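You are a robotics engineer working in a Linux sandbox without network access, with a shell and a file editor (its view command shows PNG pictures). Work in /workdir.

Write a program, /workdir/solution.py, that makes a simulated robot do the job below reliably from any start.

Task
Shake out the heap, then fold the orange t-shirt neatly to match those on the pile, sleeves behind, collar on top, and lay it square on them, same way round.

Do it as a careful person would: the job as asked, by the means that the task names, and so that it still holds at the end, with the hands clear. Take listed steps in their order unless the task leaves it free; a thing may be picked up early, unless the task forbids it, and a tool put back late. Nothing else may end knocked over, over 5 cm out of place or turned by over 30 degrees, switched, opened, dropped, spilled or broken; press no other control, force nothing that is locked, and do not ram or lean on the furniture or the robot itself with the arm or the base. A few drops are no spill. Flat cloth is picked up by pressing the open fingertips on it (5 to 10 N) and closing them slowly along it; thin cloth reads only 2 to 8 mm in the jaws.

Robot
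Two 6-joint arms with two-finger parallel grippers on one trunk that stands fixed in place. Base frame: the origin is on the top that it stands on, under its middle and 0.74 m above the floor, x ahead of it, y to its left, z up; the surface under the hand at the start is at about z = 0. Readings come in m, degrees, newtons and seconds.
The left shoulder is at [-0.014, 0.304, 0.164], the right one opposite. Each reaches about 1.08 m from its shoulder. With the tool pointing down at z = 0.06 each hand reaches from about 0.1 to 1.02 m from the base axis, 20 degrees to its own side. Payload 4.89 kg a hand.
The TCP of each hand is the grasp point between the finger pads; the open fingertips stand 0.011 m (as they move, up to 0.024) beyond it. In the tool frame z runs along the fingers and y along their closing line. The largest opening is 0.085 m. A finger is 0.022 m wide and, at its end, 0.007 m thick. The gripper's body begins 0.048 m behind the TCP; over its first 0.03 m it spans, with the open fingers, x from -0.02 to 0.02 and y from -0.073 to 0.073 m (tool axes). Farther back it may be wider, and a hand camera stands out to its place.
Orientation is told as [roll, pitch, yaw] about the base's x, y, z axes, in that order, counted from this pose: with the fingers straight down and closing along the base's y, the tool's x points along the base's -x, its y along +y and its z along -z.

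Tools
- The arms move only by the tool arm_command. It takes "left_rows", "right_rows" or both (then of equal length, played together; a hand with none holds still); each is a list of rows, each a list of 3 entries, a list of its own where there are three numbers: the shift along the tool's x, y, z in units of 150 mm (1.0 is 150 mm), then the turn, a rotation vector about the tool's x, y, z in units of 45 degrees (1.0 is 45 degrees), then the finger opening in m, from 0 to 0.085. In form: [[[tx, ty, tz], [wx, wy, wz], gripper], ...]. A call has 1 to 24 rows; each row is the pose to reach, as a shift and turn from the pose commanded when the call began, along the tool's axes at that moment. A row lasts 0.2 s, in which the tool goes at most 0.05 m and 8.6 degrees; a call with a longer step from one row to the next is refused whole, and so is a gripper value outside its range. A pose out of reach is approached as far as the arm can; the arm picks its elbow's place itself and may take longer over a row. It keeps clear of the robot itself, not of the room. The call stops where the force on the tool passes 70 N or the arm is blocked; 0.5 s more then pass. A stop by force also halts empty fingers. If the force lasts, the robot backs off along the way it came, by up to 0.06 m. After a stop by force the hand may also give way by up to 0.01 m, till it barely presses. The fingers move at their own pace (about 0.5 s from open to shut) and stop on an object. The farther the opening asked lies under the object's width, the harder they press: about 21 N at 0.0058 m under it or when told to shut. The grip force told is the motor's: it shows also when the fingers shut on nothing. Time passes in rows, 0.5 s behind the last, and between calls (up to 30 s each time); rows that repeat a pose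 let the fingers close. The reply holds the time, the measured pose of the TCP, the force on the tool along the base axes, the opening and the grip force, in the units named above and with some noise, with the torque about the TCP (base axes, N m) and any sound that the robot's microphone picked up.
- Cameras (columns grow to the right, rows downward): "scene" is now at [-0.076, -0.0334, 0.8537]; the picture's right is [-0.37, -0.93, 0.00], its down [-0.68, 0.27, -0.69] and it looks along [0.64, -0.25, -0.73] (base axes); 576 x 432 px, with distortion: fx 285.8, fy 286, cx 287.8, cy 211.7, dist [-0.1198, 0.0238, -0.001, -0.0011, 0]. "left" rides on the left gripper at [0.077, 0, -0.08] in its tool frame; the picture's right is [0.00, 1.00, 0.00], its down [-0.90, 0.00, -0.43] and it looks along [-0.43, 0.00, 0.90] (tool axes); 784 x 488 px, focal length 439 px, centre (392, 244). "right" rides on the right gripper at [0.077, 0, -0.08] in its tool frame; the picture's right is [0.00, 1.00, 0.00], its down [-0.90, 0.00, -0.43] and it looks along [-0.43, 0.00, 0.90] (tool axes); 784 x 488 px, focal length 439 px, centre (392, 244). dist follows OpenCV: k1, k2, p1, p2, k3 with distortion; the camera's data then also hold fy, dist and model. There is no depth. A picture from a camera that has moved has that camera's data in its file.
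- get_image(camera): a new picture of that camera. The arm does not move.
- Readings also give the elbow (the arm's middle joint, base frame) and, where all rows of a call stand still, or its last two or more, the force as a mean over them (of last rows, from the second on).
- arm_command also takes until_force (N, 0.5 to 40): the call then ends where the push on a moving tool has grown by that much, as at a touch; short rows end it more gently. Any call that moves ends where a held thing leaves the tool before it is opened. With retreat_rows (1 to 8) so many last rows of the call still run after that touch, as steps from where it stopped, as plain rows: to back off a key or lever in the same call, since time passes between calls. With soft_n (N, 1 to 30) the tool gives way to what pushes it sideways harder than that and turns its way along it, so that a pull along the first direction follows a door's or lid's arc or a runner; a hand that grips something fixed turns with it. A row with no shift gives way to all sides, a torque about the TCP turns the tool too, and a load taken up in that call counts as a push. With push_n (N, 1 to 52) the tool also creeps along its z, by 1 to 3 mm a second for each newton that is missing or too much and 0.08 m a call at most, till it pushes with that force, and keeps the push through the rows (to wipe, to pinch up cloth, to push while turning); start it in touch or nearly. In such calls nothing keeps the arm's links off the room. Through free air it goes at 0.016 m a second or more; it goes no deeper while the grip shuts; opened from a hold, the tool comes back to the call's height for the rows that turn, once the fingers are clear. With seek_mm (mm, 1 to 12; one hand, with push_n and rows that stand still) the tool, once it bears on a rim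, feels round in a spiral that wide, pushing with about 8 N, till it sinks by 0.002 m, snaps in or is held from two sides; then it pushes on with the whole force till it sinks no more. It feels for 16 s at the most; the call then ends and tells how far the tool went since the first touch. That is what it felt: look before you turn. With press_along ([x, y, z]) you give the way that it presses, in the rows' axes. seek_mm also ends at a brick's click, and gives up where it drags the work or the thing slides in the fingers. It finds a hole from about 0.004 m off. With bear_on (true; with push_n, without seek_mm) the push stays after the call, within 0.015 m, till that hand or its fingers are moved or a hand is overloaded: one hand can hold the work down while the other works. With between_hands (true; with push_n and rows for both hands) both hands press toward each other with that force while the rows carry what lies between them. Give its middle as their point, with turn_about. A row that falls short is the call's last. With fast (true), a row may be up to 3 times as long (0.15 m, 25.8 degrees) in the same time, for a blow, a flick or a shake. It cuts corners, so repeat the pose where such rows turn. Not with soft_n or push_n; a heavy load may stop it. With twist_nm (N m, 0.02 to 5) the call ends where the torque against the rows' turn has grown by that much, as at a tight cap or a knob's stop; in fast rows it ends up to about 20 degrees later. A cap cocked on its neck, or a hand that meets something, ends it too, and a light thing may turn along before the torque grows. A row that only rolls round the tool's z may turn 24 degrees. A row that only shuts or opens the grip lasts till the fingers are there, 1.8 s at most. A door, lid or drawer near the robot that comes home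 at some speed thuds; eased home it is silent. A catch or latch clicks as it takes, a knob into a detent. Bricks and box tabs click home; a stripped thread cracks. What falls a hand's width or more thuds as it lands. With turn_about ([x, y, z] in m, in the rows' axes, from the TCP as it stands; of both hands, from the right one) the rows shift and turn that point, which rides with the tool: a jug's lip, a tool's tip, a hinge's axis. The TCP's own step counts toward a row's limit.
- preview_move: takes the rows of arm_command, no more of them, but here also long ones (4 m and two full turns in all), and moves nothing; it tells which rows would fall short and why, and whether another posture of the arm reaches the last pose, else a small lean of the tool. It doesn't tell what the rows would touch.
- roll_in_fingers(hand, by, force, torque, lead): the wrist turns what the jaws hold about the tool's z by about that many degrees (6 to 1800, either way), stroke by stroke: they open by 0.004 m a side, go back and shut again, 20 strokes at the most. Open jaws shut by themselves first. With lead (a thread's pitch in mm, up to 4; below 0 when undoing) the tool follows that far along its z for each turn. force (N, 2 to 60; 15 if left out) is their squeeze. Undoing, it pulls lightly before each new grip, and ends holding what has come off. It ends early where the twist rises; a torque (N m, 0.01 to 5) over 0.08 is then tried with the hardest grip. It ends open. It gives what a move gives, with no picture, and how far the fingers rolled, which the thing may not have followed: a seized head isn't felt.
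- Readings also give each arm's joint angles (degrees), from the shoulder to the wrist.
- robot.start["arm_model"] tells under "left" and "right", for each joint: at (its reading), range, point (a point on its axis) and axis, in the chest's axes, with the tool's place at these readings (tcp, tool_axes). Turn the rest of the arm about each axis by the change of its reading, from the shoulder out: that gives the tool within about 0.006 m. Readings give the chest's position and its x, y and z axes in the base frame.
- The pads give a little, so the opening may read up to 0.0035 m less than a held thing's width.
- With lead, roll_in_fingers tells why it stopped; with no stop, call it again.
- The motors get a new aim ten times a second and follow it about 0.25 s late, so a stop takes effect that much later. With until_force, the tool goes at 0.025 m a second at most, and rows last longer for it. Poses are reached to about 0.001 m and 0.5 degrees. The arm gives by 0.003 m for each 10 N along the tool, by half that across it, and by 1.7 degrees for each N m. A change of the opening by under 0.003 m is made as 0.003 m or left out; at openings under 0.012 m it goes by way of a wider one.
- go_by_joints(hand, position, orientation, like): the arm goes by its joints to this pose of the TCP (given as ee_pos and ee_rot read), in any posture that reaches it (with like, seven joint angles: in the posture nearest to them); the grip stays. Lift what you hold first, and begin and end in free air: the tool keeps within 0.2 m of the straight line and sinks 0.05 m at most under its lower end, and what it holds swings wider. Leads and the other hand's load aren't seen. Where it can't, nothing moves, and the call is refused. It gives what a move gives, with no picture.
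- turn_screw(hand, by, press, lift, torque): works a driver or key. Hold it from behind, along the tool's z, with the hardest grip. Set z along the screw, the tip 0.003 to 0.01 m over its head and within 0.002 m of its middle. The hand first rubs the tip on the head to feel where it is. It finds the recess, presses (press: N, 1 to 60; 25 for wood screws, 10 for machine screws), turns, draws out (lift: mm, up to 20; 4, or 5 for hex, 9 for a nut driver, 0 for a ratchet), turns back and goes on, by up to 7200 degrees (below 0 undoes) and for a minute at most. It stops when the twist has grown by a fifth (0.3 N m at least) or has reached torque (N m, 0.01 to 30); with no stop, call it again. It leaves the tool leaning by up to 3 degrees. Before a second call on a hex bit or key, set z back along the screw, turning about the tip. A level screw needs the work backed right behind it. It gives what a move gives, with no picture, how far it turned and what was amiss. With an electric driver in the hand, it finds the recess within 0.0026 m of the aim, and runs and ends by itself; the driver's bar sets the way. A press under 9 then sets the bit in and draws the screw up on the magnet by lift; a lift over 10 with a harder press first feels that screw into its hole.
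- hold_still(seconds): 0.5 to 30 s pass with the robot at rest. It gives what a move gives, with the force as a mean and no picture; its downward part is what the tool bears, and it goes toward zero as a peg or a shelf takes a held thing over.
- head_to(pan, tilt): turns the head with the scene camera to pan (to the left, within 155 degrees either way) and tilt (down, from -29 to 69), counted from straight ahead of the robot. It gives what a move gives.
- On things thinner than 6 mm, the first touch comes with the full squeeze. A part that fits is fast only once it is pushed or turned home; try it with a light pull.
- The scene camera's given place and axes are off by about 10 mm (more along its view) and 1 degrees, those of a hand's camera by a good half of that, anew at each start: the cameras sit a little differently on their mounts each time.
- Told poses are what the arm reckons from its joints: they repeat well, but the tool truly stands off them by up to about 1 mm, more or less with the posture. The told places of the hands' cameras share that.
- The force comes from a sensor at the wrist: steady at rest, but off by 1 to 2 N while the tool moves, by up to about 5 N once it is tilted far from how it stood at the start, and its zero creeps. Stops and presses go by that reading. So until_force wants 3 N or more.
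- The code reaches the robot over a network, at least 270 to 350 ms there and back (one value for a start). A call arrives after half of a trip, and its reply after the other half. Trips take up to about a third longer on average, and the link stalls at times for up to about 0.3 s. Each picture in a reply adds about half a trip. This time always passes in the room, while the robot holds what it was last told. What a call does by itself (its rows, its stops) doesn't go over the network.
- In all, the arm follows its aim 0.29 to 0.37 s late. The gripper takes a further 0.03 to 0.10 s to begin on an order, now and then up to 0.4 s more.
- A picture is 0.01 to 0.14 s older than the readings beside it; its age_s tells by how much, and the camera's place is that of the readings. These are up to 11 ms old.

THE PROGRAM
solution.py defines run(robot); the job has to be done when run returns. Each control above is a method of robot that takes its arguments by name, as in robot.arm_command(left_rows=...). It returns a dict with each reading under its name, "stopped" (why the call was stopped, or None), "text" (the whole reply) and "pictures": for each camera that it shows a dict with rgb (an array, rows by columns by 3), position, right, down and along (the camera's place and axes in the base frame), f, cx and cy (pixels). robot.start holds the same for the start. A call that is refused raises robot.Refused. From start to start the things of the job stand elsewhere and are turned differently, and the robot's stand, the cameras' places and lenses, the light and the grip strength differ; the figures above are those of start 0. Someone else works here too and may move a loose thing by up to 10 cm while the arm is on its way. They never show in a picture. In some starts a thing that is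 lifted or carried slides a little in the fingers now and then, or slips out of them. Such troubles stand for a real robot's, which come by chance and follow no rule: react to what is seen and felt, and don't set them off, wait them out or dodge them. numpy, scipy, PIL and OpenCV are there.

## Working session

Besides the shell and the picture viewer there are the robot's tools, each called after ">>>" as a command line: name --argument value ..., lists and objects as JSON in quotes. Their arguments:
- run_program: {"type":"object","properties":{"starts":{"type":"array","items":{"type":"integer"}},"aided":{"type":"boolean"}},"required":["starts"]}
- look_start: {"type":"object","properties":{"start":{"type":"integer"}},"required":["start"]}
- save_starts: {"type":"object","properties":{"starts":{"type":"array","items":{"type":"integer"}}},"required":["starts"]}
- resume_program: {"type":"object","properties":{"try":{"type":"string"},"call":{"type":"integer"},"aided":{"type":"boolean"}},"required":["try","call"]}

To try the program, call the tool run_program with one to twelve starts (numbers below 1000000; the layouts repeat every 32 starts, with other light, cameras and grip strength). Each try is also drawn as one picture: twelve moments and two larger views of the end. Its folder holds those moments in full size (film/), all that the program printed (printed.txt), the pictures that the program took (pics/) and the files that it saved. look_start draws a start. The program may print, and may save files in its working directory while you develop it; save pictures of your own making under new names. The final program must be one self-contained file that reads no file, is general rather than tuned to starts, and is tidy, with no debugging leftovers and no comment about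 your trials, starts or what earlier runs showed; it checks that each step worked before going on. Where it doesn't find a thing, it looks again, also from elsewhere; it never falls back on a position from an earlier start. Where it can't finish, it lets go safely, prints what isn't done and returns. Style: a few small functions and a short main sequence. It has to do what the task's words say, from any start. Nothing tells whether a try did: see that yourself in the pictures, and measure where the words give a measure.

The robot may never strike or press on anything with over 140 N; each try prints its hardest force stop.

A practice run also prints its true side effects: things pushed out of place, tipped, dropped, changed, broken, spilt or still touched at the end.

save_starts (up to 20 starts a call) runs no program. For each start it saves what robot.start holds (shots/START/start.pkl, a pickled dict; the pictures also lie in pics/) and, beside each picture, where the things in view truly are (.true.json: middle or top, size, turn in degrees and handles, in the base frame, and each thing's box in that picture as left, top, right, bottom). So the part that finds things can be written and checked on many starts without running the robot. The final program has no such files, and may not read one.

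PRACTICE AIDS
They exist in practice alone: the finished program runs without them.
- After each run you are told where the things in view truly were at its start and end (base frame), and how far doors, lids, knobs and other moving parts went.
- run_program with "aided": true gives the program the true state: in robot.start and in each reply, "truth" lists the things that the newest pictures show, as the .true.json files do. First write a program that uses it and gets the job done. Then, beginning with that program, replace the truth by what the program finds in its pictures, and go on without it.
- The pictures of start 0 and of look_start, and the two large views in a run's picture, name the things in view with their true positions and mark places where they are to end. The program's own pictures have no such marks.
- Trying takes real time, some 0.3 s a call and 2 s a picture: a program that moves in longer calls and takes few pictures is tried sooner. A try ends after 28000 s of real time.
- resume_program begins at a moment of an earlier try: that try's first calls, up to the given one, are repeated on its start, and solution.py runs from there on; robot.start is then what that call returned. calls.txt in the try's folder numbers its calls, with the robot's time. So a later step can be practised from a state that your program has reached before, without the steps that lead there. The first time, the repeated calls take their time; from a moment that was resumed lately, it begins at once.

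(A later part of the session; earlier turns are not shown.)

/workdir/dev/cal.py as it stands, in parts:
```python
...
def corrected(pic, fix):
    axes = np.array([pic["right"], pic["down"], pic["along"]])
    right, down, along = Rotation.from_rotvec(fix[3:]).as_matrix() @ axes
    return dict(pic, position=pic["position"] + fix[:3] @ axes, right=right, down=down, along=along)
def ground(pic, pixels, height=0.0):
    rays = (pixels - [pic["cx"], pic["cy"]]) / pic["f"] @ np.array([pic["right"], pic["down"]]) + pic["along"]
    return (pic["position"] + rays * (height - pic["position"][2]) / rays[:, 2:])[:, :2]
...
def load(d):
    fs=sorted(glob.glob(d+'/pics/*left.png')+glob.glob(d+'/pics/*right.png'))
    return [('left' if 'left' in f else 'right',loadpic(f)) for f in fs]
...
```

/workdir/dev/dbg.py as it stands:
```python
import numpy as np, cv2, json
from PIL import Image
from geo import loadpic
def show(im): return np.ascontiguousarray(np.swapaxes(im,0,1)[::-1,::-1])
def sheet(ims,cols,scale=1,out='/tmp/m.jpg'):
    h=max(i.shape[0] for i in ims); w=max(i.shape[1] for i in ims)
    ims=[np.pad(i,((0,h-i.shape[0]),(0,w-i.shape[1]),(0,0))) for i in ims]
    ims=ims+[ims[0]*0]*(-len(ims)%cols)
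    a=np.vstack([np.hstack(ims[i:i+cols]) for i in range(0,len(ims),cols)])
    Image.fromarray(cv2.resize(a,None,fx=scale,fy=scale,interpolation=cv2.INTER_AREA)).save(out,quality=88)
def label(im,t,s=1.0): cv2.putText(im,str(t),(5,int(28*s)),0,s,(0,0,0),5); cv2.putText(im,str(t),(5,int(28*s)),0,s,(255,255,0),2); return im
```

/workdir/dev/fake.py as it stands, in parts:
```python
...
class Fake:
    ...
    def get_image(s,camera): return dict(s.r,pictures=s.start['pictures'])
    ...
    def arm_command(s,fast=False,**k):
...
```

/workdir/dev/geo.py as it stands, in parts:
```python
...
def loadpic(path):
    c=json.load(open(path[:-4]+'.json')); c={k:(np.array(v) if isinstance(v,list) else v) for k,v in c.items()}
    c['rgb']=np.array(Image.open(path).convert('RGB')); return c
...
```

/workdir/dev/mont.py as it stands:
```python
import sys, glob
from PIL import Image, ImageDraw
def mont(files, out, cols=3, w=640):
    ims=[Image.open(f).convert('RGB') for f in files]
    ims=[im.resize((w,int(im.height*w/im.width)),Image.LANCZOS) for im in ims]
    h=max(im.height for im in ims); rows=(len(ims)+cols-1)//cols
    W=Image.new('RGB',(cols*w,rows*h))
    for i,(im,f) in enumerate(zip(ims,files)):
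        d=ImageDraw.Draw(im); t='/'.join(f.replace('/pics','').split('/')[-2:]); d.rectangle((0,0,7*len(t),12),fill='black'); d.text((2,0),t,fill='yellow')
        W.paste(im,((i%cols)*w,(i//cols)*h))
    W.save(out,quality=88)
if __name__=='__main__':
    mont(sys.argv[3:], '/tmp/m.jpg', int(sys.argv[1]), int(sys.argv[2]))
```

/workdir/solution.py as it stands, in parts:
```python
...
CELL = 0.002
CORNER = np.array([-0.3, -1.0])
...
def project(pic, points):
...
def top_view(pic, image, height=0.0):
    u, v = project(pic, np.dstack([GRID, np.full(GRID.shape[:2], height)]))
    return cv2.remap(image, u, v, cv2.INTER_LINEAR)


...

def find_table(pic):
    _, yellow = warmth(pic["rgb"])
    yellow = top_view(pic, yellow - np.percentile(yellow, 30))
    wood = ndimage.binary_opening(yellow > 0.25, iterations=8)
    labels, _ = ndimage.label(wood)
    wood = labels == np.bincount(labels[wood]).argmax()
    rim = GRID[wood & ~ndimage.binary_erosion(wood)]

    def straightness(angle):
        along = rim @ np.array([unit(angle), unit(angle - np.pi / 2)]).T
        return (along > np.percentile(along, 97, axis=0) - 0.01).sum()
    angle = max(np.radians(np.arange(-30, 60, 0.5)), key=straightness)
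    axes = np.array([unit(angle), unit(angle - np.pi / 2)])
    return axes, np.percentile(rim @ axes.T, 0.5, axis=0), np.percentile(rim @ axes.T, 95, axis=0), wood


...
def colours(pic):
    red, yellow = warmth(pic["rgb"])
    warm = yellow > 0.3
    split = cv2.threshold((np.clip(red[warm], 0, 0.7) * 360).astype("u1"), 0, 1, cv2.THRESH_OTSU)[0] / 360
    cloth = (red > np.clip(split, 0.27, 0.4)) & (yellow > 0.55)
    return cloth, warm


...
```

```bash
cd /workdir; cat > /tmp/t.py <<'E'
import sys; sys.path[:0]=['/workdir','/workdir/dev']
from cal import *
from solution import *
import itertools
def grain(pic):
    cloth, warm = colours(pic)
    log = np.log(top_view(pic, pic["rgb"][..., 1].astype("f4")) + 4)
    detail = cv2.GaussianBlur(log, (0, 0), 1) - cv2.GaussianBlur(log, (0, 0), 6)
    wood = ndimage.binary_erosion(top_view(pic, (warm & ~cloth).astype("f4")) > 0.5, iterations=12)
    return np.clip(128 + 900 * detail, 0, 255).astype("u1"), wood
def calibrate2(shots, rounds=2):
    x = np.zeros(12)
    def fixed(x): return [corrected(pic, x[:6] if hand == "left" else x[6:]) for hand, pic in shots]
    for scale in (0.003, 0.001)[:rounds]:
        pics = fixed(x)
        tops, pairs = [grain(pic) for pic in pics], []
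        for i, j in itertools.combinations(range(len(pics)), 2):
            a = cv2.goodFeaturesToTrack(tops[i][0], 60, 0.05, 10, mask=(tops[i][1] & tops[j][1]).astype("u1"), blockSize=7)
            if a is not None:
                b = cv2.calcOpticalFlowPyrLK(tops[i][0], tops[j][0], a, None, winSize=(21, 21), maxLevel=2)[0]
                pixels = [np.transpose(project(pics[k], np.pad(c[:, 0] * CELL + CORNER, ((0, 0), (0, 1))))) for k, c in ((i, a), (j, b))]
                pairs.append((i, j, *pixels))
        def misfit(x):
            pics = fixed(x)
            return np.concatenate([(ground(pics[i], a) - ground(pics[j], b)).ravel() for i, j, a, b in pairs] + [x * 0.05])
        x = optimize.least_squares(misfit, x, loss="cauchy", f_scale=scale).x
    return x, np.median(abs(misfit(x))), sum(len(p[2]) for p in pairs)
np.set_printoptions(suppress=True,linewidth=200)
for n in (4,7,8,10,11,23,6,12,19,13,20,27):
    sh=load(f'runs/006_start{n}'); t=time.time()
    x,r,k=calibrate2(sh[:8]); print(n,round(time.time()-t,1),round(r,4),k,(x*1000).round(1))
    json.dump({'left':x[:6].tolist(),'right':x[6:].tolist()},open(f'runs/006_start{n}/fix.json','w'))
    y,r,k=calibrate2(sh[:2]+sh[6:8]); print('      start+view',round(r,4),k,((y-x)*1000).round(1))
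    y,r,k=calibrate2(sh[:2]+sh[4:8]); print('      +1        ',round(r,4),k,((y-x)*1000).round(1))
E
python3 /tmp/t.py
```

```text
4 1.7 0.0293 323 [ 1.  -2.3  1.4  1.4  4.3  0.7 -2.8 -0.8  1.8 14.9 -0.7 15.4]
      start+view 0.0377 57 [ -0.8  14.4  -4.9 -24.8   0.4   8.3   8.8  10.7   0.2 -19.1   6.1   1.3]
      +1         0.0248 201 [ 0.2  3.7 -1.5 -6.2 -0.7  4.8  3.4  2.6  0.5 -5.   2.9  6.1]
7 1.5 0.0224 690 [  1.9   4.1 -13.    2.   -1.8   5.4   1.8  -1.   10.4   0.5   6.   14.1]
      start+view 0.0185 135 [-2.2  2.1  1.4 -3.8 -3.8 -1.3  6.7 -0.9 -1.7  0.  12.1  0.7]
      +1         0.0181 421 [ 0.2  0.  -0.3 -0.   0.6 -0.6 -1.2 -0.4 -0.6  1.5 -1.2 -1.2]
8 1.5 0.023 298 [ 6.2 -0.2 -2.2  4.  -1.3  1.1  2.2  6.5 13.1 -5.7  6.5  4.2]
      start+view 0.0488 34 [ -28.4   19.4   -1.7  -61.3  -86.4  152.9  -16.5   76.9    5.2 -109.2  -85.9  127.3]
      +1         0.0195 179 [-0.1  2.1  0.5 -4.3 -0.1 -1.4  0.7  0.1  0.6 -0.5  1.4  0.1]
10 1.5 0.022 366 [  2.5   7.6   6.5   6.6  -3.7 -12.2  -4.8   3.3  -1.6   0.3   5.2  -5. ]
      start+view 0.0528 69 [-36.2   4.6  -6.7 -47.9 -74.   65.8 -21.3   9.3   5.7   6.5 -28.6  75.7]
      +1         0.0182 221 [ 0.1 -0.3  0.2  0.5 -0.   0.1  0.5  0.1  0.2 -0.3  0.9  0.2]
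11 1.3 0.0304 369 [-5.7 -1.2  6.9  9.4 -5.  -0.2 -0.9 -6.  -2.5  4.3  8.7  1. ]
      start+view 0.0302 56 [ 27.2  20.4 -26.7 -11.7  50.5  22.5  14.8   8.9   1.3 -16.6  18.2   5.4]
      +1         0.0217 193 [ 1.2 -0.6  2.7  0.3  1.4  1.7 -1.  -0.6  1.6  0.8 -0.5 -3.4]
23 1.4 0.0369 410 [ -0.4  -5.    1.7   3.8 -10.9   6.7  -0.5   4.6  -1.6  -7.5  -5.9   0.6]
      start+view 0.037 85 [  8.3   4.9  -4.3  -4.6  16.2   5.4  11.8  -1.6 -11.5  -1.2  20.   -8.6]
      +1         0.0339 244 [ 4.3  5.8 -4.6 -9.5  7.6  2.7 -2.9 -0.3  0.3  0.8 -5.4  3.2]
6 2.0 0.033 852 [  1.7  -4.2   0.5  -0.7 -10.    4.7  -0.2  -4.7 -10.3  -5.3  -3.6   2. ]
      start+view 0.0212 148 [ 1.3 -1.3 -0.7  3.   1.2  2.6 -1.   1.3 -1.6 -1.9 -1.9  0.1]
      +1         0.0243 361 [-0.5  0.6  0.5 -1.2 -0.8 -0.6  0.9 -0.3 -0.6  0.6  1.7  0.5]
12 1.9 0.0323 868 [  2.8   2.5  12.6  -3.4   8.5  -6.4   2.6   4.  -12.1  -2.1  -3.   -7.1]
      start+view 0.0467 164 [-0.1  3.  -2.6 -6.1 -8.4 35.4  3.6  0.9  9.5 -0.4  3.7 24.2]
      +1         0.0342 434 [ 0.1 -0.4  0.8  0.5 -0.1  0.6  1.3 -0.   0.7 -0.3  1.9  2.4]
19 1.7 0.0276 733 [  1.5   0.8  -6.    5.   12.4  12.3   4.    1.4   7.6   1.1 -10.1   7.7]
      start+view 0.0328 104 [-1.  -0.2 -0.5 -0.3 -2.8  3.7 -0.6  0.1  0.2  1.  -1.1  5.1]
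      +1         0.0193 348 [ 0.5  0.2 -0.1 -0.4  0.5  0.3  0.9  0.7  0.  -1.   1.2  1.1]
13 1.9 0.0153 268 [ 2.4  3.8 -4.  -3.5 10.   6.1  2.6 -0.4 10.2  6.1 19.9  7.2]
      start+view 0.0207 54 [ -4.2  -6.4 -13.6  12.7 -20.   12.2   4.6   1.1   5.4  -0.2   9.   35.9]
      +1         0.0212 156 [ 4.7 -0.   3.6  1.2  9.2 -1.4  0.6  0.7 -0.3 -1.1  0.7  2.9]
20 1.7 0.03 926 [ -5.6  -1.8  -3.5   2.8  -2.7   8.7  -8.5   2.9 -13.9  -0.6  -9.2  -5.8]
      start+view 0.036 185 [-5.2 -3.6 -3.1  6.3 -9.4  0.1 -1.3  0.6  1.2  0.8 -1.9  5.1]
      +1         0.0263 459 [ 0.1 -0.1  0.3 -0.3  0.1 -0.3  2.   0.6  0.7 -0.9  3.1  2.6]
27 1.2 0.0188 814 [-2.7  4.4  0.7  9.9  1.5  7.6  1.2  1.   8.1 -0.5 -0.3  5.2]
      start+view 0.0268 120 [ 1.  -2.4  1.   4.3  0.9  1.8  1.5  0.2 -1.7 -1.   2.4 -2. ]
      +1         0.0135 439 [-0.4  0.1  0.1 -0.1 -0.7 -0.  -0.6  0.4 -0.  -0.6 -1.   0.7]
```

```bash
cd /workdir; cat > /tmp/t2.py <<'E'
exec(open('/tmp/t.py').read().split("np.set_print")[0])
sh=load('runs/006_start4'); ims=[]
for k in (2,3,6,7):
    g,w=grain(sh[k][1]); im=np.dstack([g,g,np.where(w,g,255)]).astype('u1'); ims.append(show(im)[40:480,140:680])
sheet(ims,2,1.3)
E
python3 /tmp/t2.py
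```

```text
(no output)
```

View /tmp/m.jpg

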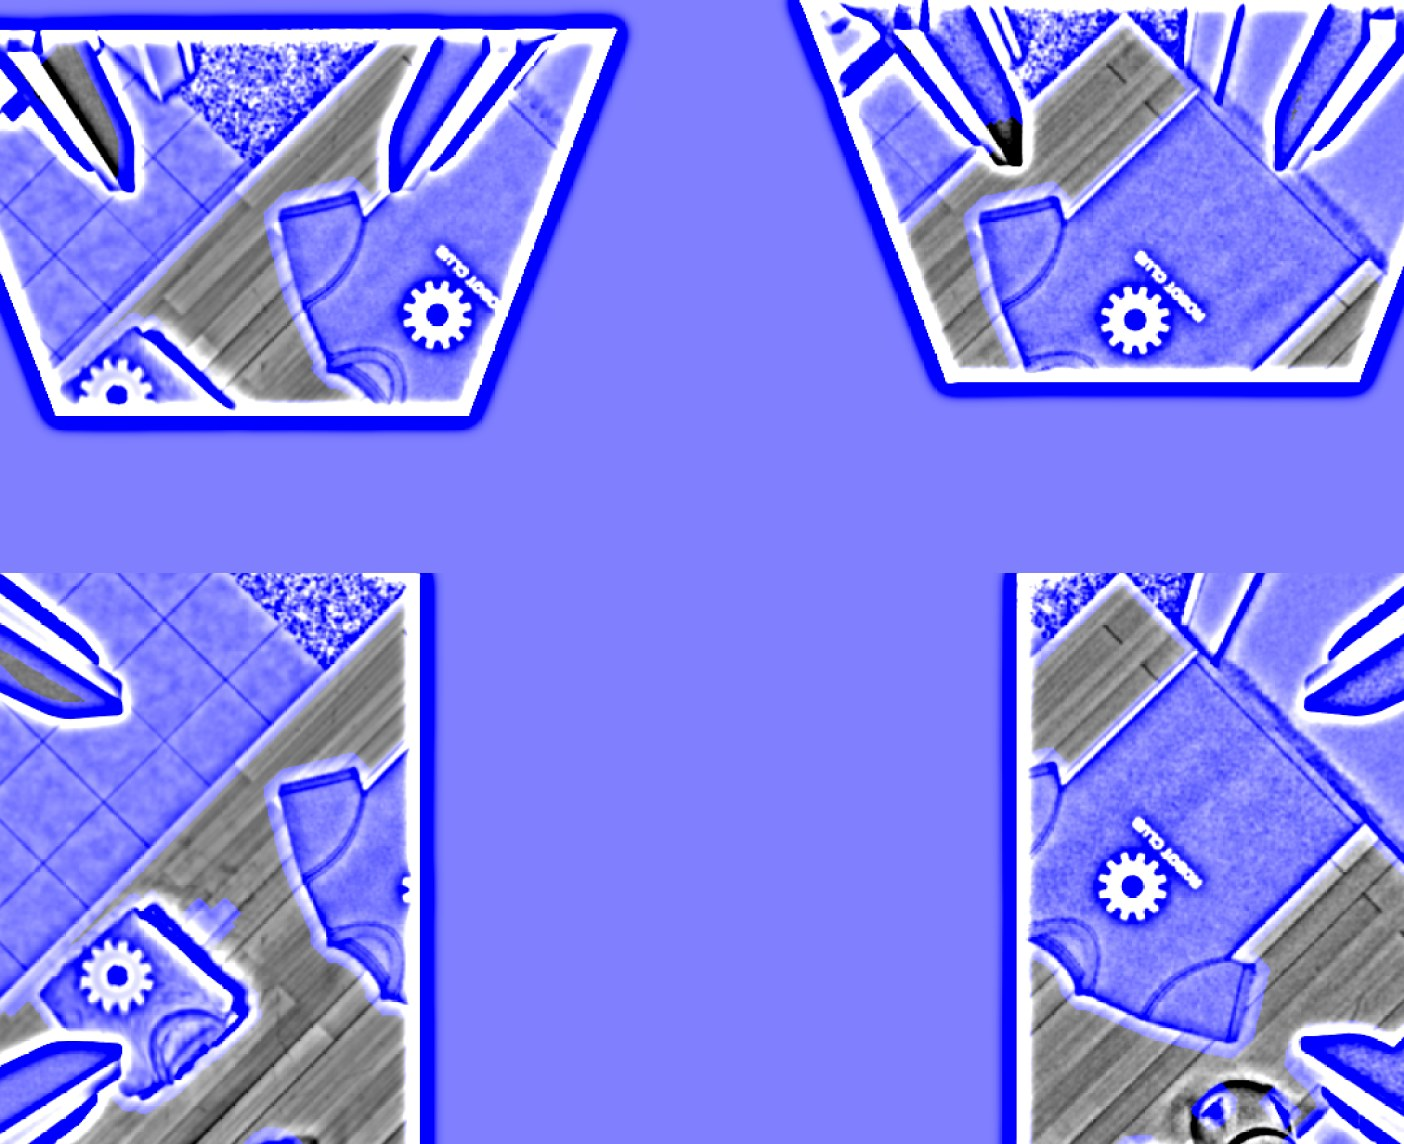

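```bash
cd /workdir; mkdir -p dev/v; cat > dev/v/a_see.py <<'E'
"""Shakes out a t-shirt, folds it like those on the pile and lays it on them."""
import itertools

import cv2
import numpy as np
from scipy import ndimage, optimize
from scipy.spatial.transform import Rotation

HANDS = ("left", "right")
UP = np.array([0.0, 0.0, 1.0])


class Trouble(Exception):
    """A step did not work."""


def unit(angle):
    return np.stack([np.cos(angle), np.sin(angle)], -1)


def heading(v):
    return np.arctan2(v[..., 1], v[..., 0])


def norm(v):
    return np.linalg.norm(v, axis=-1)


def wrap(angle):
    return (angle + np.pi) % (2 * np.pi) - np.pi


def place(frame, points):
    """Base coordinates of (across, along) points in frames (x, y, heading of 'along')."""
    frame, points = np.asarray(frame, float)[..., None, :], np.asarray(points, float)
    return frame[..., :2] + points[..., :1] * unit(frame[..., 2] - np.pi / 2) + points[..., 1:] * unit(frame[..., 2])


def local(frame, points):
    return (points - frame[:2]) @ unit(frame[2] - np.array([np.pi / 2, 0])).T


# ---------------------------------------------------------------- pictures

CELL = 0.002
CORNER = np.array([-0.3, -1.0])
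GRID = np.stack(np.meshgrid(np.arange(700), np.arange(850)), -1) * CELL + CORNER


def sample(image, points):
    cells = np.clip(np.round((points - CORNER) / CELL).astype(int), 0, np.array(image.shape[::-1]) - 1)
    return image[cells[..., 1], cells[..., 0]]


def corrected(pic, fix):
    axes = np.array([pic["right"], pic["down"], pic["along"]])
    right, down, along = Rotation.from_rotvec(fix[3:]).as_matrix() @ axes
    return dict(pic, position=pic["position"] + fix[:3] @ axes, right=right, down=down, along=along)


def on_table(pic, pixels):
    rays = (pixels - [pic["cx"], pic["cy"]]) / pic["f"] @ np.array([pic["right"], pic["down"]]) + pic["along"]
    return (pic["position"] - rays * pic["position"][2] / rays[:, 2:])[:, :2]


def colours(pic):
    """Masks of a hand camera's picture: orange cloth, wood, white, and what the fingers leave free."""
    log = np.log(cv2.GaussianBlur(pic["rgb"].astype("f4"), (0, 0), 1.0) + 4)
    red, yellow = log[..., 0] - log[..., 1], log[..., 0] - log[..., 2]
    free = np.ones(red.shape, bool)
    free[315:, 30:255] = free[315:, 528:755] = False
    warm = free & (yellow > 0.3) & (log[..., 0] > 3.5)
    split = cv2.threshold((np.clip(np.append(red[warm], 0), 0, 0.7) * 360).astype("u1"), 0, 1, cv2.THRESH_OTSU)[0] / 360
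    cloth = warm & (red > np.clip(split, 0.27, 0.42)) & (yellow > 0.55)
    white = free & (yellow < 0.3) & (log[..., 1] > 4.3)
    return cloth, warm & ~cloth, white, free


def calibrate(shots):
    """How each hand camera sits on its mount, from the grain of the table seen from several places."""
    sift, marks, pairs = cv2.SIFT_create(1500, contrastThreshold=0.005), [], []
    for _, pic in shots:
        wood = cv2.erode(colours(pic)[1].astype("u1"), np.ones((9, 9)))
        keys, codes = sift.detectAndCompute(cv2.GaussianBlur(pic["rgb"][..., 1], (0, 0), 1.0), wood)
        marks.append((np.array([key.pt for key in keys]), codes))
    for i, j in itertools.combinations([k for k, mark in enumerate(marks) if len(mark[0]) > 4], 2):
        near = norm(on_table(shots[i][1], marks[i][0])[:, None] - on_table(shots[j][1], marks[j][0])) < 0.04
        found = cv2.BFMatcher().knnMatch(marks[i][1], marks[j][1], 2, near.astype("u1"))
        good = [m[0] for m in found if len(m) == 2 and m[0].distance < min(0.7 * m[1].distance, 220)]
        pairs.append((i, j, marks[i][0][[m.queryIdx for m in good]], marks[j][0][[m.trainIdx for m in good]]))

    def misfit(x):
        pics = [corrected(pic, x.reshape(2, 6)[HANDS.index(hand)]) for hand, pic in shots]
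        return np.concatenate([(on_table(pics[i], a) - on_table(pics[j], b)).ravel() for i, j, a, b in pairs] + [0.1 * x])
    x = np.zeros(12)
    for scale in (0.004, 0.001):
        x = optimize.least_squares(misfit, x, loss="cauchy", f_scale=scale).x
    return dict(zip(HANDS, x.reshape(2, 6)))


def from_above(pics, height):
    """Cloth, wood and white on a level plane, each place taken from the picture that sees it best."""
    best, masks = np.zeros(GRID.shape[:2]), np.zeros((*GRID.shape[:2], 3), bool)
    for pic in pics:
        rays = np.dstack([GRID, np.full(best.shape, height)]) - pic["position"]
        depth = np.maximum(rays @ pic["along"], 1e-3)
        u, v = ((pic[c] + pic["f"] * (rays @ pic[axis]) / depth).astype("f4") for c, axis in (("cx", "right"), ("cy", "down")))
        seen = cv2.remap(np.dstack(colours(pic)).astype("f4"), u, v, cv2.INTER_LINEAR) > 0.5
        worth = seen[..., 3] * np.where(seen[..., :3].any(-1), 1, 0.3) / (1 + norm(rays[..., :2]))
        masks[worth > best] = seen[worth > best, :3]
        best = np.maximum(best, worth)
    return masks.transpose(2, 0, 1)


def blobs(mask, least=0.008):
    labels, _ = ndimage.label(ndimage.binary_fill_holes(ndimage.binary_opening(mask, iterations=2)))
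    areas = np.bincount(labels.ravel()) * CELL ** 2
    return [labels == k for k in np.argsort(-areas) if k and areas[k] > least]
E
cat > /tmp/t.py <<'E'
import sys,glob,json,pickle; sys.path[:0]=['/workdir/dev']
exec(open('/workdir/dev/v/a_see.py').read())
from dbg import loadpic, show, sheet, label
ims=[]; DATA={}
for n in (4,7,8,10,11,23,6,12,19,13,20,27):
    fs=sorted(glob.glob(f'runs/006_start{n}/pics/*left.png')+glob.glob(f'runs/006_start{n}/pics/*right.png'))
    sh=[('left' if 'left' in f else 'right',loadpic(f)) for f in fs]
    fix=calibrate(sh[:8])
    pics=[(h,corrected(p,fix[h])) for h,p in sh]
    hi=[p for h,p in pics if p['position'][2]>.55]
    views=[hi[i:i+2] for i in range(0,len(hi)-1,2)]
    DATA[n]=dict(first=[p for h,p in pics[:8]],views=views,last=pics[-1][1])
    for k in (0,-1 if n in (6,12,19,13,20,27) else 2):
        m=from_above(views[k],.004); im=np.zeros((*m.shape[1:],3),'u1'); im[m[0]]=(230,100,30); im[m[1]]=(90,140,90); im[m[2]]=(200,200,200)
        ims.append(label(show(im)[90:600,140:740].copy(),n))
pickle.dump(DATA,open('/tmp/b3.pkl','wb'))
sheet(ims,6,.54)
E
python3 /tmp/t.py
```

```text
(no output)
```

View /tmp/m.jpg

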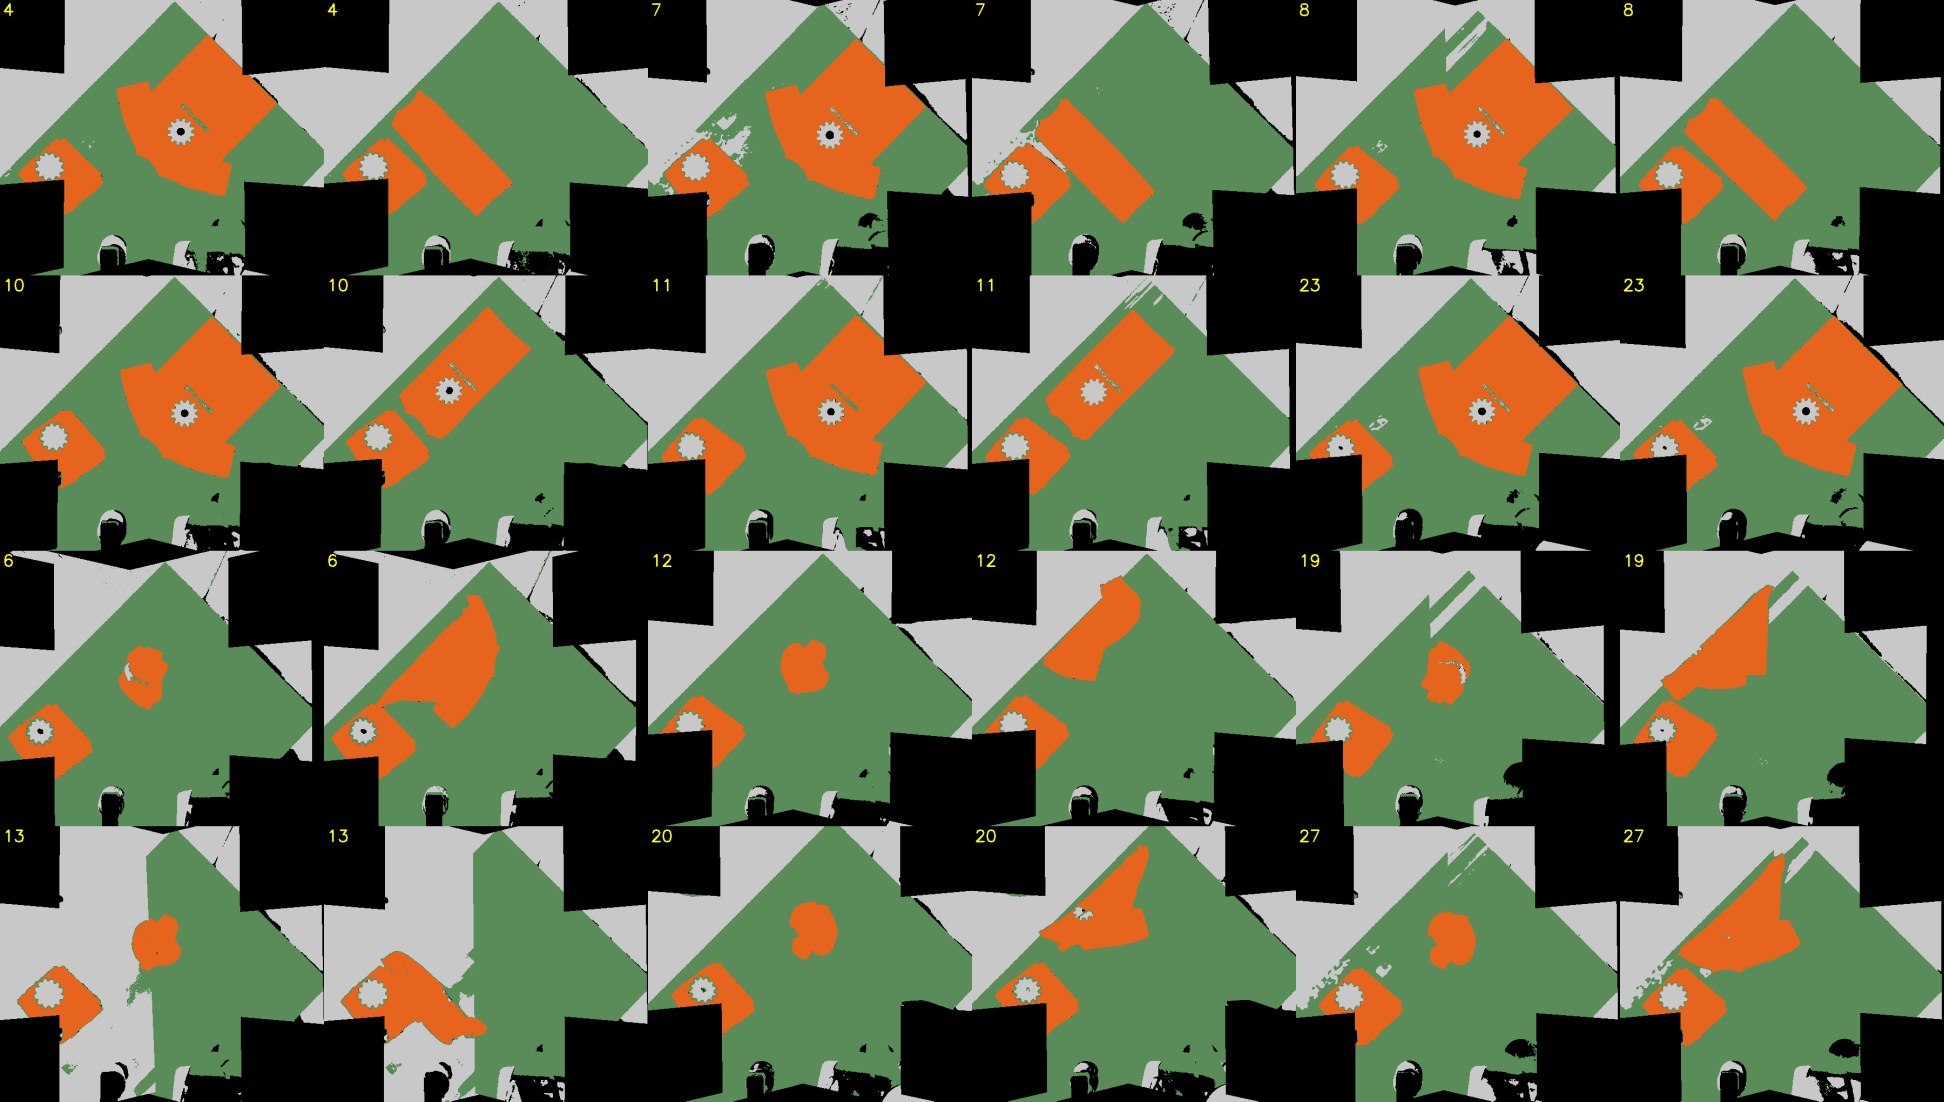

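```bash
cd /workdir; cat > /tmp/t.py <<'E'
import sys,glob,json,pickle; sys.path[:0]=['/workdir/dev']
exec(open('/workdir/dev/v/a_see.py').read())
np.set_printoptions(suppress=True,precision=2,linewidth=200)
DATA=pickle.load(open('/tmp/b3.pkl','rb'))
for n,D in DATA.items():
  for p in D['first'][2:3]+D['first'][6:8]:
    log = np.log(cv2.GaussianBlur(p["rgb"].astype("f4"), (0, 0), 1.0) + 4)
    ry=np.dstack([log[...,0]-log[...,1],log[...,0]-log[...,2],log[...,1]])
    fing=np.concatenate([ry[400:470,110:160].reshape(-1,3),ry[400:470,625:675].reshape(-1,3)])
    c,w,wh,free=colours(p)
    v,u=np.mgrid[:488,:784]; g=on_table(p,np.stack([u,v],-1).reshape(-1,2)).reshape(488,784,2)
    far=g@[.7071,.7071]; end=g@[.7071,-.7071]
    tab=(far<.42)&(far>.05)&(end<.75)&(end>.2)&free&~ndimage.binary_dilation(ndimage.binary_fill_holes(c),iterations=8); fl=(far>.6)&free
    print(n,'fing',np.median(fing,0),'floor',np.median(ry[fl],0) if fl.sum()>500 else '-','wood',np.percentile(ry[tab][:,:2],[2,50,98],axis=0).T.ravel() if tab.sum()>100 else '-','cloth',np.percentile(ry[ndimage.binary_erosion(c,iterations=3)][:,:2],[2,50],axis=0).T.ravel())
E
python3 /tmp/t.py 2>&1 | cut -c1-170
```

```text
4 fing [0.17 0.39 4.37] floor [0.05 0.16 4.9 ] wood [0.15 0.2  0.25 0.46 0.58 0.67] cloth [0.49 0.56 1.08 1.2 ]
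4 fing [0.09 0.17 4.33] floor [0.04 0.15 5.02] wood [0.11 0.18 0.24 0.35 0.51 0.64] cloth [0.49 0.56 1.12 1.22]
4 fing [0.04 0.14 4.76] floor - wood [0.14 0.18 0.24 0.47 0.54 0.67] cloth [0.53 0.57 1.18 1.25]
7 fing [0.06 0.18 3.49] floor [-0.03  0.    4.83] wood [0.09 0.13 0.18 0.32 0.45 0.53] cloth [0.44 0.49 0.91 1.04]
7 fing [0.   0.02 3.55] floor [-0.04 -0.01  4.98] wood [0.08 0.11 0.18 0.28 0.37 0.52] cloth [0.45 0.49 0.98 1.07]
7 fing [-0.01  0.02  3.92] floor - wood [0.11 0.14 0.21 0.36 0.43 0.59] cloth [0.5  0.53 1.06 1.13]
8 fing [0.12 0.26 3.59] floor [0.05 0.13 4.96] wood [0.16 0.21 0.25 0.42 0.57 0.64] cloth [0.52 0.57 1.05 1.17]
8 fing [0.1  0.17 3.69] floor [0.05 0.12 5.12] wood [0.12 0.19 0.25 0.36 0.48 0.62] cloth [0.52 0.57 1.11 1.2 ]
8 fing [0.06 0.16 3.94] floor - wood [-0.    0.13  0.22  0.24  0.43  0.61] cloth [0.49 0.55 1.1  1.17]
10 fing [0.09 0.23 3.63] floor [0.04 0.14 4.89] wood [0.15 0.2  0.24 0.43 0.57 0.65] cloth [0.51 0.56 1.06 1.18]
10 fing [0.08 0.17 3.48] floor [0.03 0.13 4.93] wood [0.14 0.18 0.24 0.4  0.5  0.64] cloth [0.52 0.56 1.14 1.24]
10 fing [0.06 0.17 3.97] floor - wood [0.15 0.18 0.24 0.46 0.52 0.66] cloth [0.55 0.58 1.17 1.24]
11 fing [0.17 0.35 3.55] floor [0.06 0.15 4.86] wood [0.16 0.22 0.26 0.43 0.59 0.67] cloth [0.52 0.58 1.09 1.21]
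11 fing [0.08 0.17 3.59] floor [0.05 0.14 5.03] wood [0.15 0.19 0.26 0.4  0.51 0.66] cloth [0.53 0.58 1.15 1.25]
11 fing [0.1  0.19 4.89] floor - wood [0.06 0.23 0.31 0.35 0.56 0.72] cloth [0.59 0.63 1.21 1.29]
23 fing [0.17 0.28 4.08] floor [0.05 0.06 4.79] wood [0.17 0.22 0.26 0.37 0.5  0.59] cloth [0.54 0.58 0.99 1.11]
23 fing [0.09 0.07 4.  ] floor [0.05 0.06 4.89] wood [0.17 0.19 0.26 0.34 0.43 0.57] cloth [0.56 0.59 1.06 1.15]
23 fing [0.06 0.05 3.9 ] floor - wood [0.18 0.2  0.27 0.4  0.46 0.59] cloth [0.57 0.6  1.09 1.17]
6 fing [0.14 0.34 3.94] floor [0.07 0.23 4.7 ] wood [0.19 0.25 0.29 0.51 0.69 0.78] cloth [0.55 0.61 1.13 1.4 ]
6 fing [0.11 0.27 3.87] floor [0.07 0.22 4.79] wood [0.19 0.22 0.29 0.51 0.62 0.77] cloth [0.54 0.61 1.04 1.38]
6 fing [0.08 0.2  4.59] floor - wood [0.19 0.25 0.3  0.5  0.66 0.78] cloth [0.53 0.63 1.   1.34]
12 fing [0.13 0.29 3.68] floor [0.05 0.13 4.93] wood [0.16 0.22 0.27 0.43 0.59 0.68] cloth [0.46 0.57 0.8  1.23]
12 fing [0.08 0.16 3.51] floor [0.04 0.12 4.95] wood [0.15 0.19 0.26 0.4  0.51 0.65] cloth [0.51 0.58 0.94 1.23]
12 fing [0.06 0.12 3.93] floor - wood [0.15 0.21 0.27 0.42 0.56 0.67] cloth [0.51 0.59 0.92 1.17]
19 fing [0.2  0.44 3.26] floor [0.08 0.2  4.76] wood [0.2  0.26 0.3  0.51 0.67 0.75] cloth [0.52 0.62 0.97 1.36]
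19 fing [0.11 0.21 3.52] floor [0.07 0.19 4.94] wood [0.19 0.23 0.28 0.48 0.59 0.71] cloth [0.54 0.61 1.   1.34]
19 fing [-0.06 -0.05  3.96] floor - wood [0.05 0.1  0.15 0.26 0.4  0.5 ] cloth [0.39 0.47 0.72 1.01]
13 fing [-0.13 -0.08  3.61] floor [-0.17 -0.18  5.03] wood [-0.05  0.01  0.04  0.11  0.27  0.34] cloth [0.31 0.35 0.66 0.93]
13 fing [-0.19 -0.24  3.59] floor [-0.18 -0.2   5.01] wood [-0.06 -0.02  0.04  0.1   0.2   0.33] cloth [0.3  0.35 0.63 0.92]
13 fing [0.07 0.18 3.99] floor - wood [0.17 0.23 0.28 0.48 0.63 0.74] cloth [0.51 0.6  0.95 1.24]
20 fing [0.21 0.45 3.58] floor [0.1  0.23 4.83] wood [0.21 0.27 0.3  0.51 0.68 0.76] cloth [0.56 0.63 1.12 1.37]
20 fing [0.11 0.23 3.49] floor [0.09 0.22 4.86] wood [0.2  0.24 0.3  0.49 0.61 0.74] cloth [0.56 0.63 1.05 1.36]
20 fing [0.06 0.16 3.95] floor - wood [0.16 0.22 0.27 0.46 0.6  0.69] cloth [0.49 0.6  0.94 1.25]
27 fing [0.09 0.23 3.63] floor [0.01 0.08 5.01] wood [0.12 0.18 0.23 0.37 0.53 0.62] cloth [0.45 0.53 0.95 1.18]
27 fing [0.04 0.1  3.54] floor [0.01 0.07 4.97] wood [0.1  0.16 0.23 0.33 0.45 0.62] cloth [0.46 0.55 0.92 1.19]
27 fing [-0.    0.02  4.09] floor - wood [0.08 0.15 0.21 0.3  0.47 0.58] cloth [0.41 0.54 0.79 1.11]
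```

```bash
cd /workdir; python3 dev/mont.py 3 576 shots/16/pics/000_scene.png shots/17/pics/000_scene.png shots/26/pics/000_scene.png; python3 - <<'E'
import pickle,numpy as np
P=np.array([[*pickle.load(open(f'/workdir/shots/{n}/start.pkl','rb'))['left_ee_pos'],*pickle.load(open(f'/workdir/shots/{n}/start.pkl','rb'))['right_ee_pos']] for n in range(32)])
print(P.min(0),P.max(0)); print(P[[16,17,26]])
E
```

```text
[ 0.3828 -0.1022  0.2329  0.2679 -0.5798  0.2355] [ 0.5613 -0.0027  0.3404  0.4569 -0.3788  0.3374]
[[ 0.4742 -0.0267  0.2479  0.2857 -0.3788  0.2685]
 [ 0.4716 -0.0537  0.2676  0.3563 -0.4336  0.2551]
 [ 0.5528 -0.0943  0.2414  0.2679 -0.3921  0.2425]]
```

View /tmp/m.jpg

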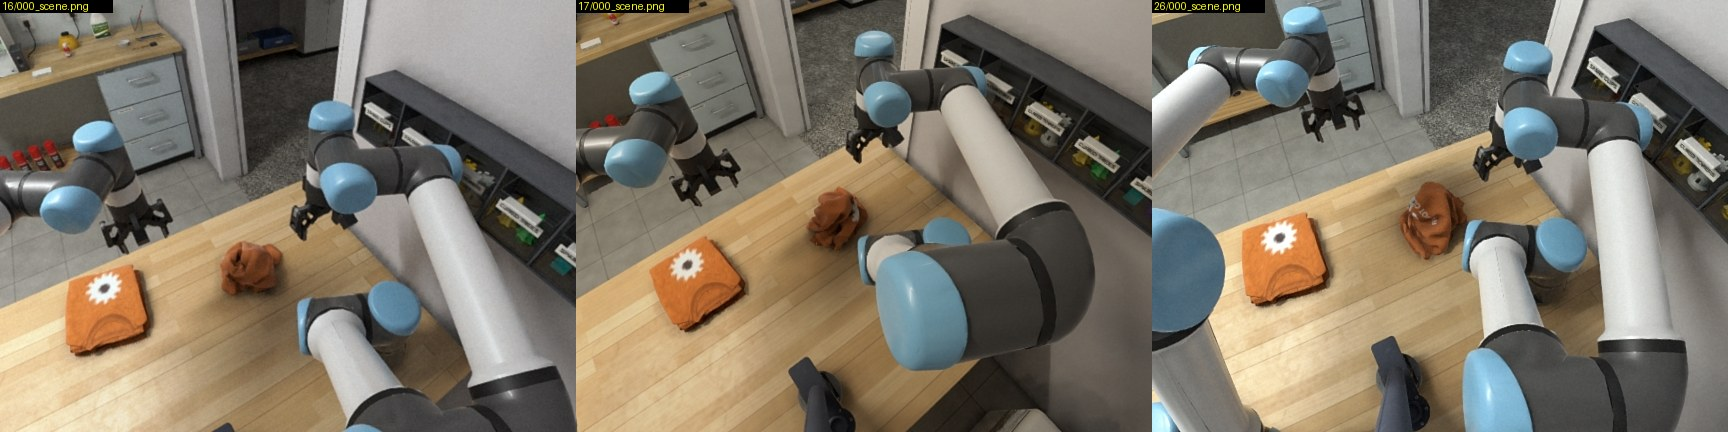

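```bash
cd /workdir; python3 - <<'E'
s=open('dev/v/a_see.py').read()
a=s.index('def colours(pic):'); b=s.index('def calibrate(')
s=s[:a]+'''def tints(pic):
    """Per pixel: how red, how yellow and how bright it is."""
    log = np.log(cv2.GaussianBlur(pic["rgb"].astype("f4"), (0, 0), 1.0) + 4)
    return np.dstack([log[..., 0] - log[..., 1], log[..., 0] - log[..., 2], log[..., 0]])


def colour_cast(pics):
    """The camera's tint, read off its grey fingers."""
    return np.min([np.median(tints(pic)[400:470, np.r_[110:160, 625:675]], axis=(0, 1)) for pic in pics], axis=0) * [1, 1, 0]


def colours(pic):
    """Masks of a hand camera's picture: orange cloth, wood, white, and what the fingers leave free."""
    red, yellow, bright = (tints(pic) - pic["cast"]).transpose(2, 0, 1)
    free = np.ones(red.shape, bool)
    free[315:, 30:255] = free[315:, 528:755] = False
    warm = free & (yellow > 0.17) & (bright > 3.5)
    cloth = warm & (red > 0.33) & (yellow > 0.55)
    return cloth, warm & ~cloth, free & ~warm & (bright > 4.3), free


'''+s[b:]
a=s.index('def from_above(')
s=s[:a]+'''def from_above(pics, height):
    """The masks on a level plane, each place taken from the picture that sees it best."""
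    best, masks = np.zeros(GRID.shape[:2]), np.zeros((*GRID.shape[:2], 4), bool)
    for pic in pics:
        rays = np.dstack([GRID, np.full(best.shape, height)]) - pic["position"]
        depth = np.maximum(rays @ pic["along"], 1e-3)
        u, v = ((pic[c] + pic["f"] * (rays @ pic[axis]) / depth).astype("f4") for c, axis in (("cx", "right"), ("cy", "down")))
        seen = cv2.remap(np.dstack(colours(pic)).astype("f4"), u, v, cv2.INTER_LINEAR) > 0.5
        worth = seen[..., 3] * np.where(seen[..., :3].any(-1), 1, 0.3) / (1 + norm(rays[..., :2]))
        masks[worth > best] = seen[worth > best]
        best = np.maximum(best, worth)
    cloth, wood, white, seen = masks.transpose(2, 0, 1)
    disc = cv2.getStructuringElement(cv2.MORPH_ELLIPSE, (51, 51))
    cloth = ndimage.binary_opening(cloth, iterations=2)
    white = white & ndimage.binary_fill_holes(cv2.morphologyEx(cloth.astype("u1"), cv2.MORPH_CLOSE, disc))
    return ndimage.binary_fill_holes(ndimage.binary_closing(cloth | white, iterations=2)), wood, white, seen


def parts(mask, least=0.004):
    labels, _ = ndimage.label(ndimage.binary_opening(mask, iterations=2))
    areas = np.bincount(labels.ravel()) * CELL ** 2
    return [labels == k for k in np.argsort(-areas) if k and areas[k] > least]


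def find_table(cloth, wood, seen):
    """A frame on the table's far right corner, with 'along' pointing over the far edge."""
    tops = parts(ndimage.binary_opening(ndimage.binary_closing(cloth | wood, iterations=3), iterations=6), 0.1)
    if not tops:
        raise Trouble("the table is not in view")
    rim = GRID[tops[0] & ~ndimage.binary_erosion(tops[0]) & ndimage.binary_erosion(seen, iterations=10)]

    def edge(angle):
        reach = rim @ unit(angle)
        counts, bins = np.histogram(reach, np.arange(GRID[tops[0]].mean(0) @ unit(angle) + 0.1, 1.5, 0.002))
        counts = np.convolve(counts, [1, 2, 3, 2, 1], "same")
        return counts.max(), bins[counts.argmax()] + 0.001
    angle = max(np.radians(np.arange(-25, 65, 0.5)), key=lambda a: edge(a)[0] + edge(a - np.pi / 2)[0])
    return np.array([*(edge(angle)[1] * unit(angle) + edge(angle - np.pi / 2)[1] * unit(angle - np.pi / 2)), angle])


class Shape:
    """The silhouette of a piece of cloth, with the middle of its round print if that shows."""

    def __init__(self, mask, white):
        self.points, self.area = GRID[mask], mask.sum() * CELL ** 2
        self.centre = self.points.mean(0)
        self.field = CELL * (ndimage.distance_transform_edt(mask) - ndimage.distance_transform_edt(~mask))
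        self.hull = cv2.convexHull(self.points.astype("f4"))[:, 0].astype(float)
        prints = parts(ndimage.binary_fill_holes(ndimage.binary_closing(white & mask, iterations=3)), 0.002)
        self.emblem = GRID[prints[0]].mean(0) if prints else None

    def depth(self, points):
        """How far the points lie inside the outline."""
        return ndimage.map_coordinates(self.field, np.moveaxis((points - CORNER) / CELL, -1, 0)[::-1], order=1, mode="nearest")

    def inset(self, point, depth):
        """The place nearest to the point that lies this far inside the outline."""
        inner = self.points[sample(self.field, self.points) >= min(depth, self.field.max())]
        return inner[norm(inner - point).argmin()]

    def ends(self):
        gaps = norm(self.hull[:, None] - self.hull)
        return self.hull[list(np.unravel_index(gaps.argmax(), gaps.shape))]

    def rectangle(self, near):
        """The frame and size of the rectangle that the shape fills best, headed about as given."""
        def bounds(angle):
            return np.percentile(local(np.array([0, 0, angle]), self.points[::3]), [1, 99], axis=0)
        angle = min(near + np.radians(np.arange(-45, 45)), key=lambda a: np.ptp(bounds(a), axis=0).prod())
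        return np.array([*place([0, 0, angle], [bounds(angle).mean(0)])[0], angle]), np.ptp(bounds(angle), axis=0) / 0.98

    def fit(self, outline, frame):
        """The frame near the given one that lays the outline on the shape's, and the share that matches."""
        for scale in (0.02, 0.005):
            frame = optimize.least_squares(lambda f: self.depth(place(f, outline)), frame, loss="cauchy", f_scale=scale).x
        return frame, np.mean(abs(self.depth(place(frame, outline))) < 0.012)


# ---------------------------------------------------------------- the shirt's pattern

def dense(corners):
    corners = np.array(corners, float)
    run = np.append(0, np.cumsum(norm(np.diff(corners, axis=0))))
    return np.stack([np.interp(np.arange(0, run[-1], 0.012), run, c) for c in corners.T], -1)


FOLD, LENGTH, EMBLEM = 0.1075, 0.49, np.array([0.0, 0.322])
OPEN_SIDE = dense([(0.06, 0), (0.182, 0), (0.182, 0.29), (0.222, 0.28), (0.28, 0.38), (0.16, 0.455), (0.058, 0.498)])
FOLDED_SIDE = dense([(0.03, 0), (FOLD, 0), (FOLD, 0.475), (0.058, 0.498)])
CUFF, HEM = np.array([0.255, 0.368]), np.array([0.167, 0.016])


def mirror(points, side):
    return np.asarray(points) * [side, 1]


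def find_sides(shirt):
    """For the shirt's left and right side, best first: the share of its outline that shows, the side, the frame."""
    spots = shirt.centre + np.stack(np.meshgrid(*[np.arange(-0.15, 0.151, 0.015)] * 2), -1).reshape(-1, 2)
    normals = np.gradient(OPEN_SIDE, axis=0)[:, ::-1] * [1, -1]
    normals *= 0.018 / norm(normals)[:, None]
    found = []
    for side in (-1, 1):
        frames = np.vstack([np.c_[spots - place([0, 0, angle], [(0.1 * side, 0.25)]), np.full(len(spots), angle)]
                            for angle in np.radians(np.arange(0, 360, 5))])
        inner, outer = (sample(shirt.field, place(frames, mirror(OPEN_SIDE + k * normals, side))) for k in (-1, 1))
        frame, share = shirt.fit(mirror(OPEN_SIDE, side), frames[((inner > 0) & (outer < 0)).sum(1).argmax()])
        found.append((share, side, frame))
    return sorted(found, key=lambda item: -item[0])
'''
open('dev/v/a_see.py','w').write(s)
E
cat > dev/v/b_arm.py <<'E'


# ---------------------------------------------------------------- the arms' reach
# A pose is the fingertips' x, y, z, the yaw, and the wrist's lean toward x and y (degrees).

SHOULDER = {"left": np.array([0.06, 0.42, 0.164]), "right": np.array([0.06, -0.42, 0.164])}
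MAST = np.array([-0.05, 0.0])
DOWN = np.diag([-1.0, 1.0, -1.0])
TIP = 0.0245
RADII = np.array([0.012, 0.042, 0.033, 0.045, 0.055, 0.055, 0.055, 0.045, 0.045, 0.045, 0.06, 0.065, 0.055, 0.055, 0.07])
PILE_TOP = 0.041


def lean_choices(step, directions):
    ring = unit(np.linspace(0, 2 * np.pi, directions, endpoint=False))
    return np.vstack([[0, 0], *[size * ring for size in np.arange(step, 49, step)]])


ROUGH, FINE = lean_choices(12, 8), lean_choices(4, 16)


def tool_axes(poses):
    flat = np.reshape(poses, (-1, np.shape(poses)[-1]))
    lean = Rotation.from_rotvec(np.c_[-flat[:, 5], flat[:, 4], 0 * flat[:, 4]], degrees=True).as_matrix()
    yaw = Rotation.from_rotvec(flat[:, 3:4] * UP, degrees=True).as_matrix()
    return (lean @ yaw @ DOWN).reshape(*np.shape(poses)[:-1], 3, 3)


def arm_balls(hand, poses):
    """The middles of balls that cover the arm, and the room that its joints have left."""
    axes, shoulder, side = tool_axes(poses), SHOULDER[hand], 1 if hand == "right" else -1
    tip, z = poses[..., :3], axes[..., 2]
    wrist = tip - (TIP + 0.242) * z
    radius = norm((wrist - shoulder)[..., :2])
    swing = heading(wrist - shoulder) - side * np.arcsin(np.minimum(0.134 / radius, 1))
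    across = np.stack([-np.sin(swing), np.cos(swing), 0 * swing], -1)
    link = np.cross(z, across)
    knuckle = wrist - 0.1 * link / norm(link)[..., None]
    forearm = knuckle - side * 0.134 * across
    span = norm(forearm - shoulder)[..., None]
    line, rise = (forearm - shoulder) / span, (span ** 2 + 0.425 ** 2 - 0.392 ** 2) / (2 * span)
    elbow = shoulder + rise * line + np.sqrt(np.maximum(0.425 ** 2 - rise ** 2, 0)) * np.cross(line, across)
    balls = [tip - 0.012 * z, tip - 0.09 * z, tip + axes @ [0.077, 0, -0.11], tip - 0.17 * z, wrist, knuckle]
    balls += [forearm + share * (elbow - forearm) for share in np.linspace(0, 1, 5)]
    balls += [elbow + share * (shoulder - elbow) + side * 0.137 * across for share in np.linspace(0, 1, 4)]
    slack = [0.81 - span[..., 0], span[..., 0] - 0.175, radius - 0.16, 0.002 * (170 - abs(poses[..., 3] - np.degrees(swing)))]
    own = norm(np.stack(balls[:5], -2) - balls[-1][..., None, :]) - RADII[:5] - 0.095
    return np.stack(balls, -2), np.minimum(np.min(slack, axis=0), own.min(-1))


def arms_gap(left, right):
    return (norm(left[..., None, :] - right[..., None, :, :]) - RADII - RADII[:, None]).min((-1, -2))


def shortfall(margin):
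    return 100 * np.maximum(0.008 - margin, 0)


class Room:
    """What is known of the table, the wall with its bins at the table's end, and the pile."""

    def __init__(self):
        self.table = self.pile = self.pile_size = None

    def off_pile(self, points):
        excess = abs(local(self.pile, points)) - self.pile_size / 2
        return norm(np.maximum(excess, 0)) + np.minimum(excess.max(-1), 0)

    def ground(self, point):
        return PILE_TOP if self.off_pile(point) < 0.01 else 0.0

    def free(self, points):
        """How much bare table there is around the points."""
        gaps = [-local(self.table, points).max(-1), self.off_pile(points) - 0.015, norm(points - MAST) - 0.07, points[..., 0] - 0.05]
        return np.min(gaps + [norm(points - SHOULDER[hand][:2]) - 0.1 for hand in HANDS], axis=0)

    def margin(self, hand, poses):
        balls, slack = arm_balls(hand, poses)
        flat, height = balls[..., :2], balls[..., 2]
        gaps = np.minimum(norm(flat - MAST) - 0.04, norm(flat - SHOULDER[hand][:2] * [1, -1]) - 0.17)
        if self.table is not None:
            wall = (self.table[:2] - flat) @ unit(self.table[2] - np.pi / 2) + 0.01
            gaps = np.minimum(gaps, np.minimum(wall, np.hypot(np.maximum(wall - 0.11, 0), np.maximum(abs(height - 0.46) - 0.1, 0))))
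        if self.pile is not None:
            pile = np.hypot(np.maximum(self.off_pile(flat[..., :3, :]), 0), np.maximum(height[..., :3] - PILE_TOP + 0.008, 0))
            gaps[..., :3] = np.minimum(gaps[..., :3], pile)
        return np.minimum(slack, (gaps - RADII).min(-1))

    def settle(self, hand, wished, level=False, leans=FINE):
        """The poses with the least added lean that the arm can take, and their cost. Level ones keep both fingertips as high."""
        poses = np.array(wished, float).reshape(-1, 6)
        costs = shortfall(self.margin(hand, poses))
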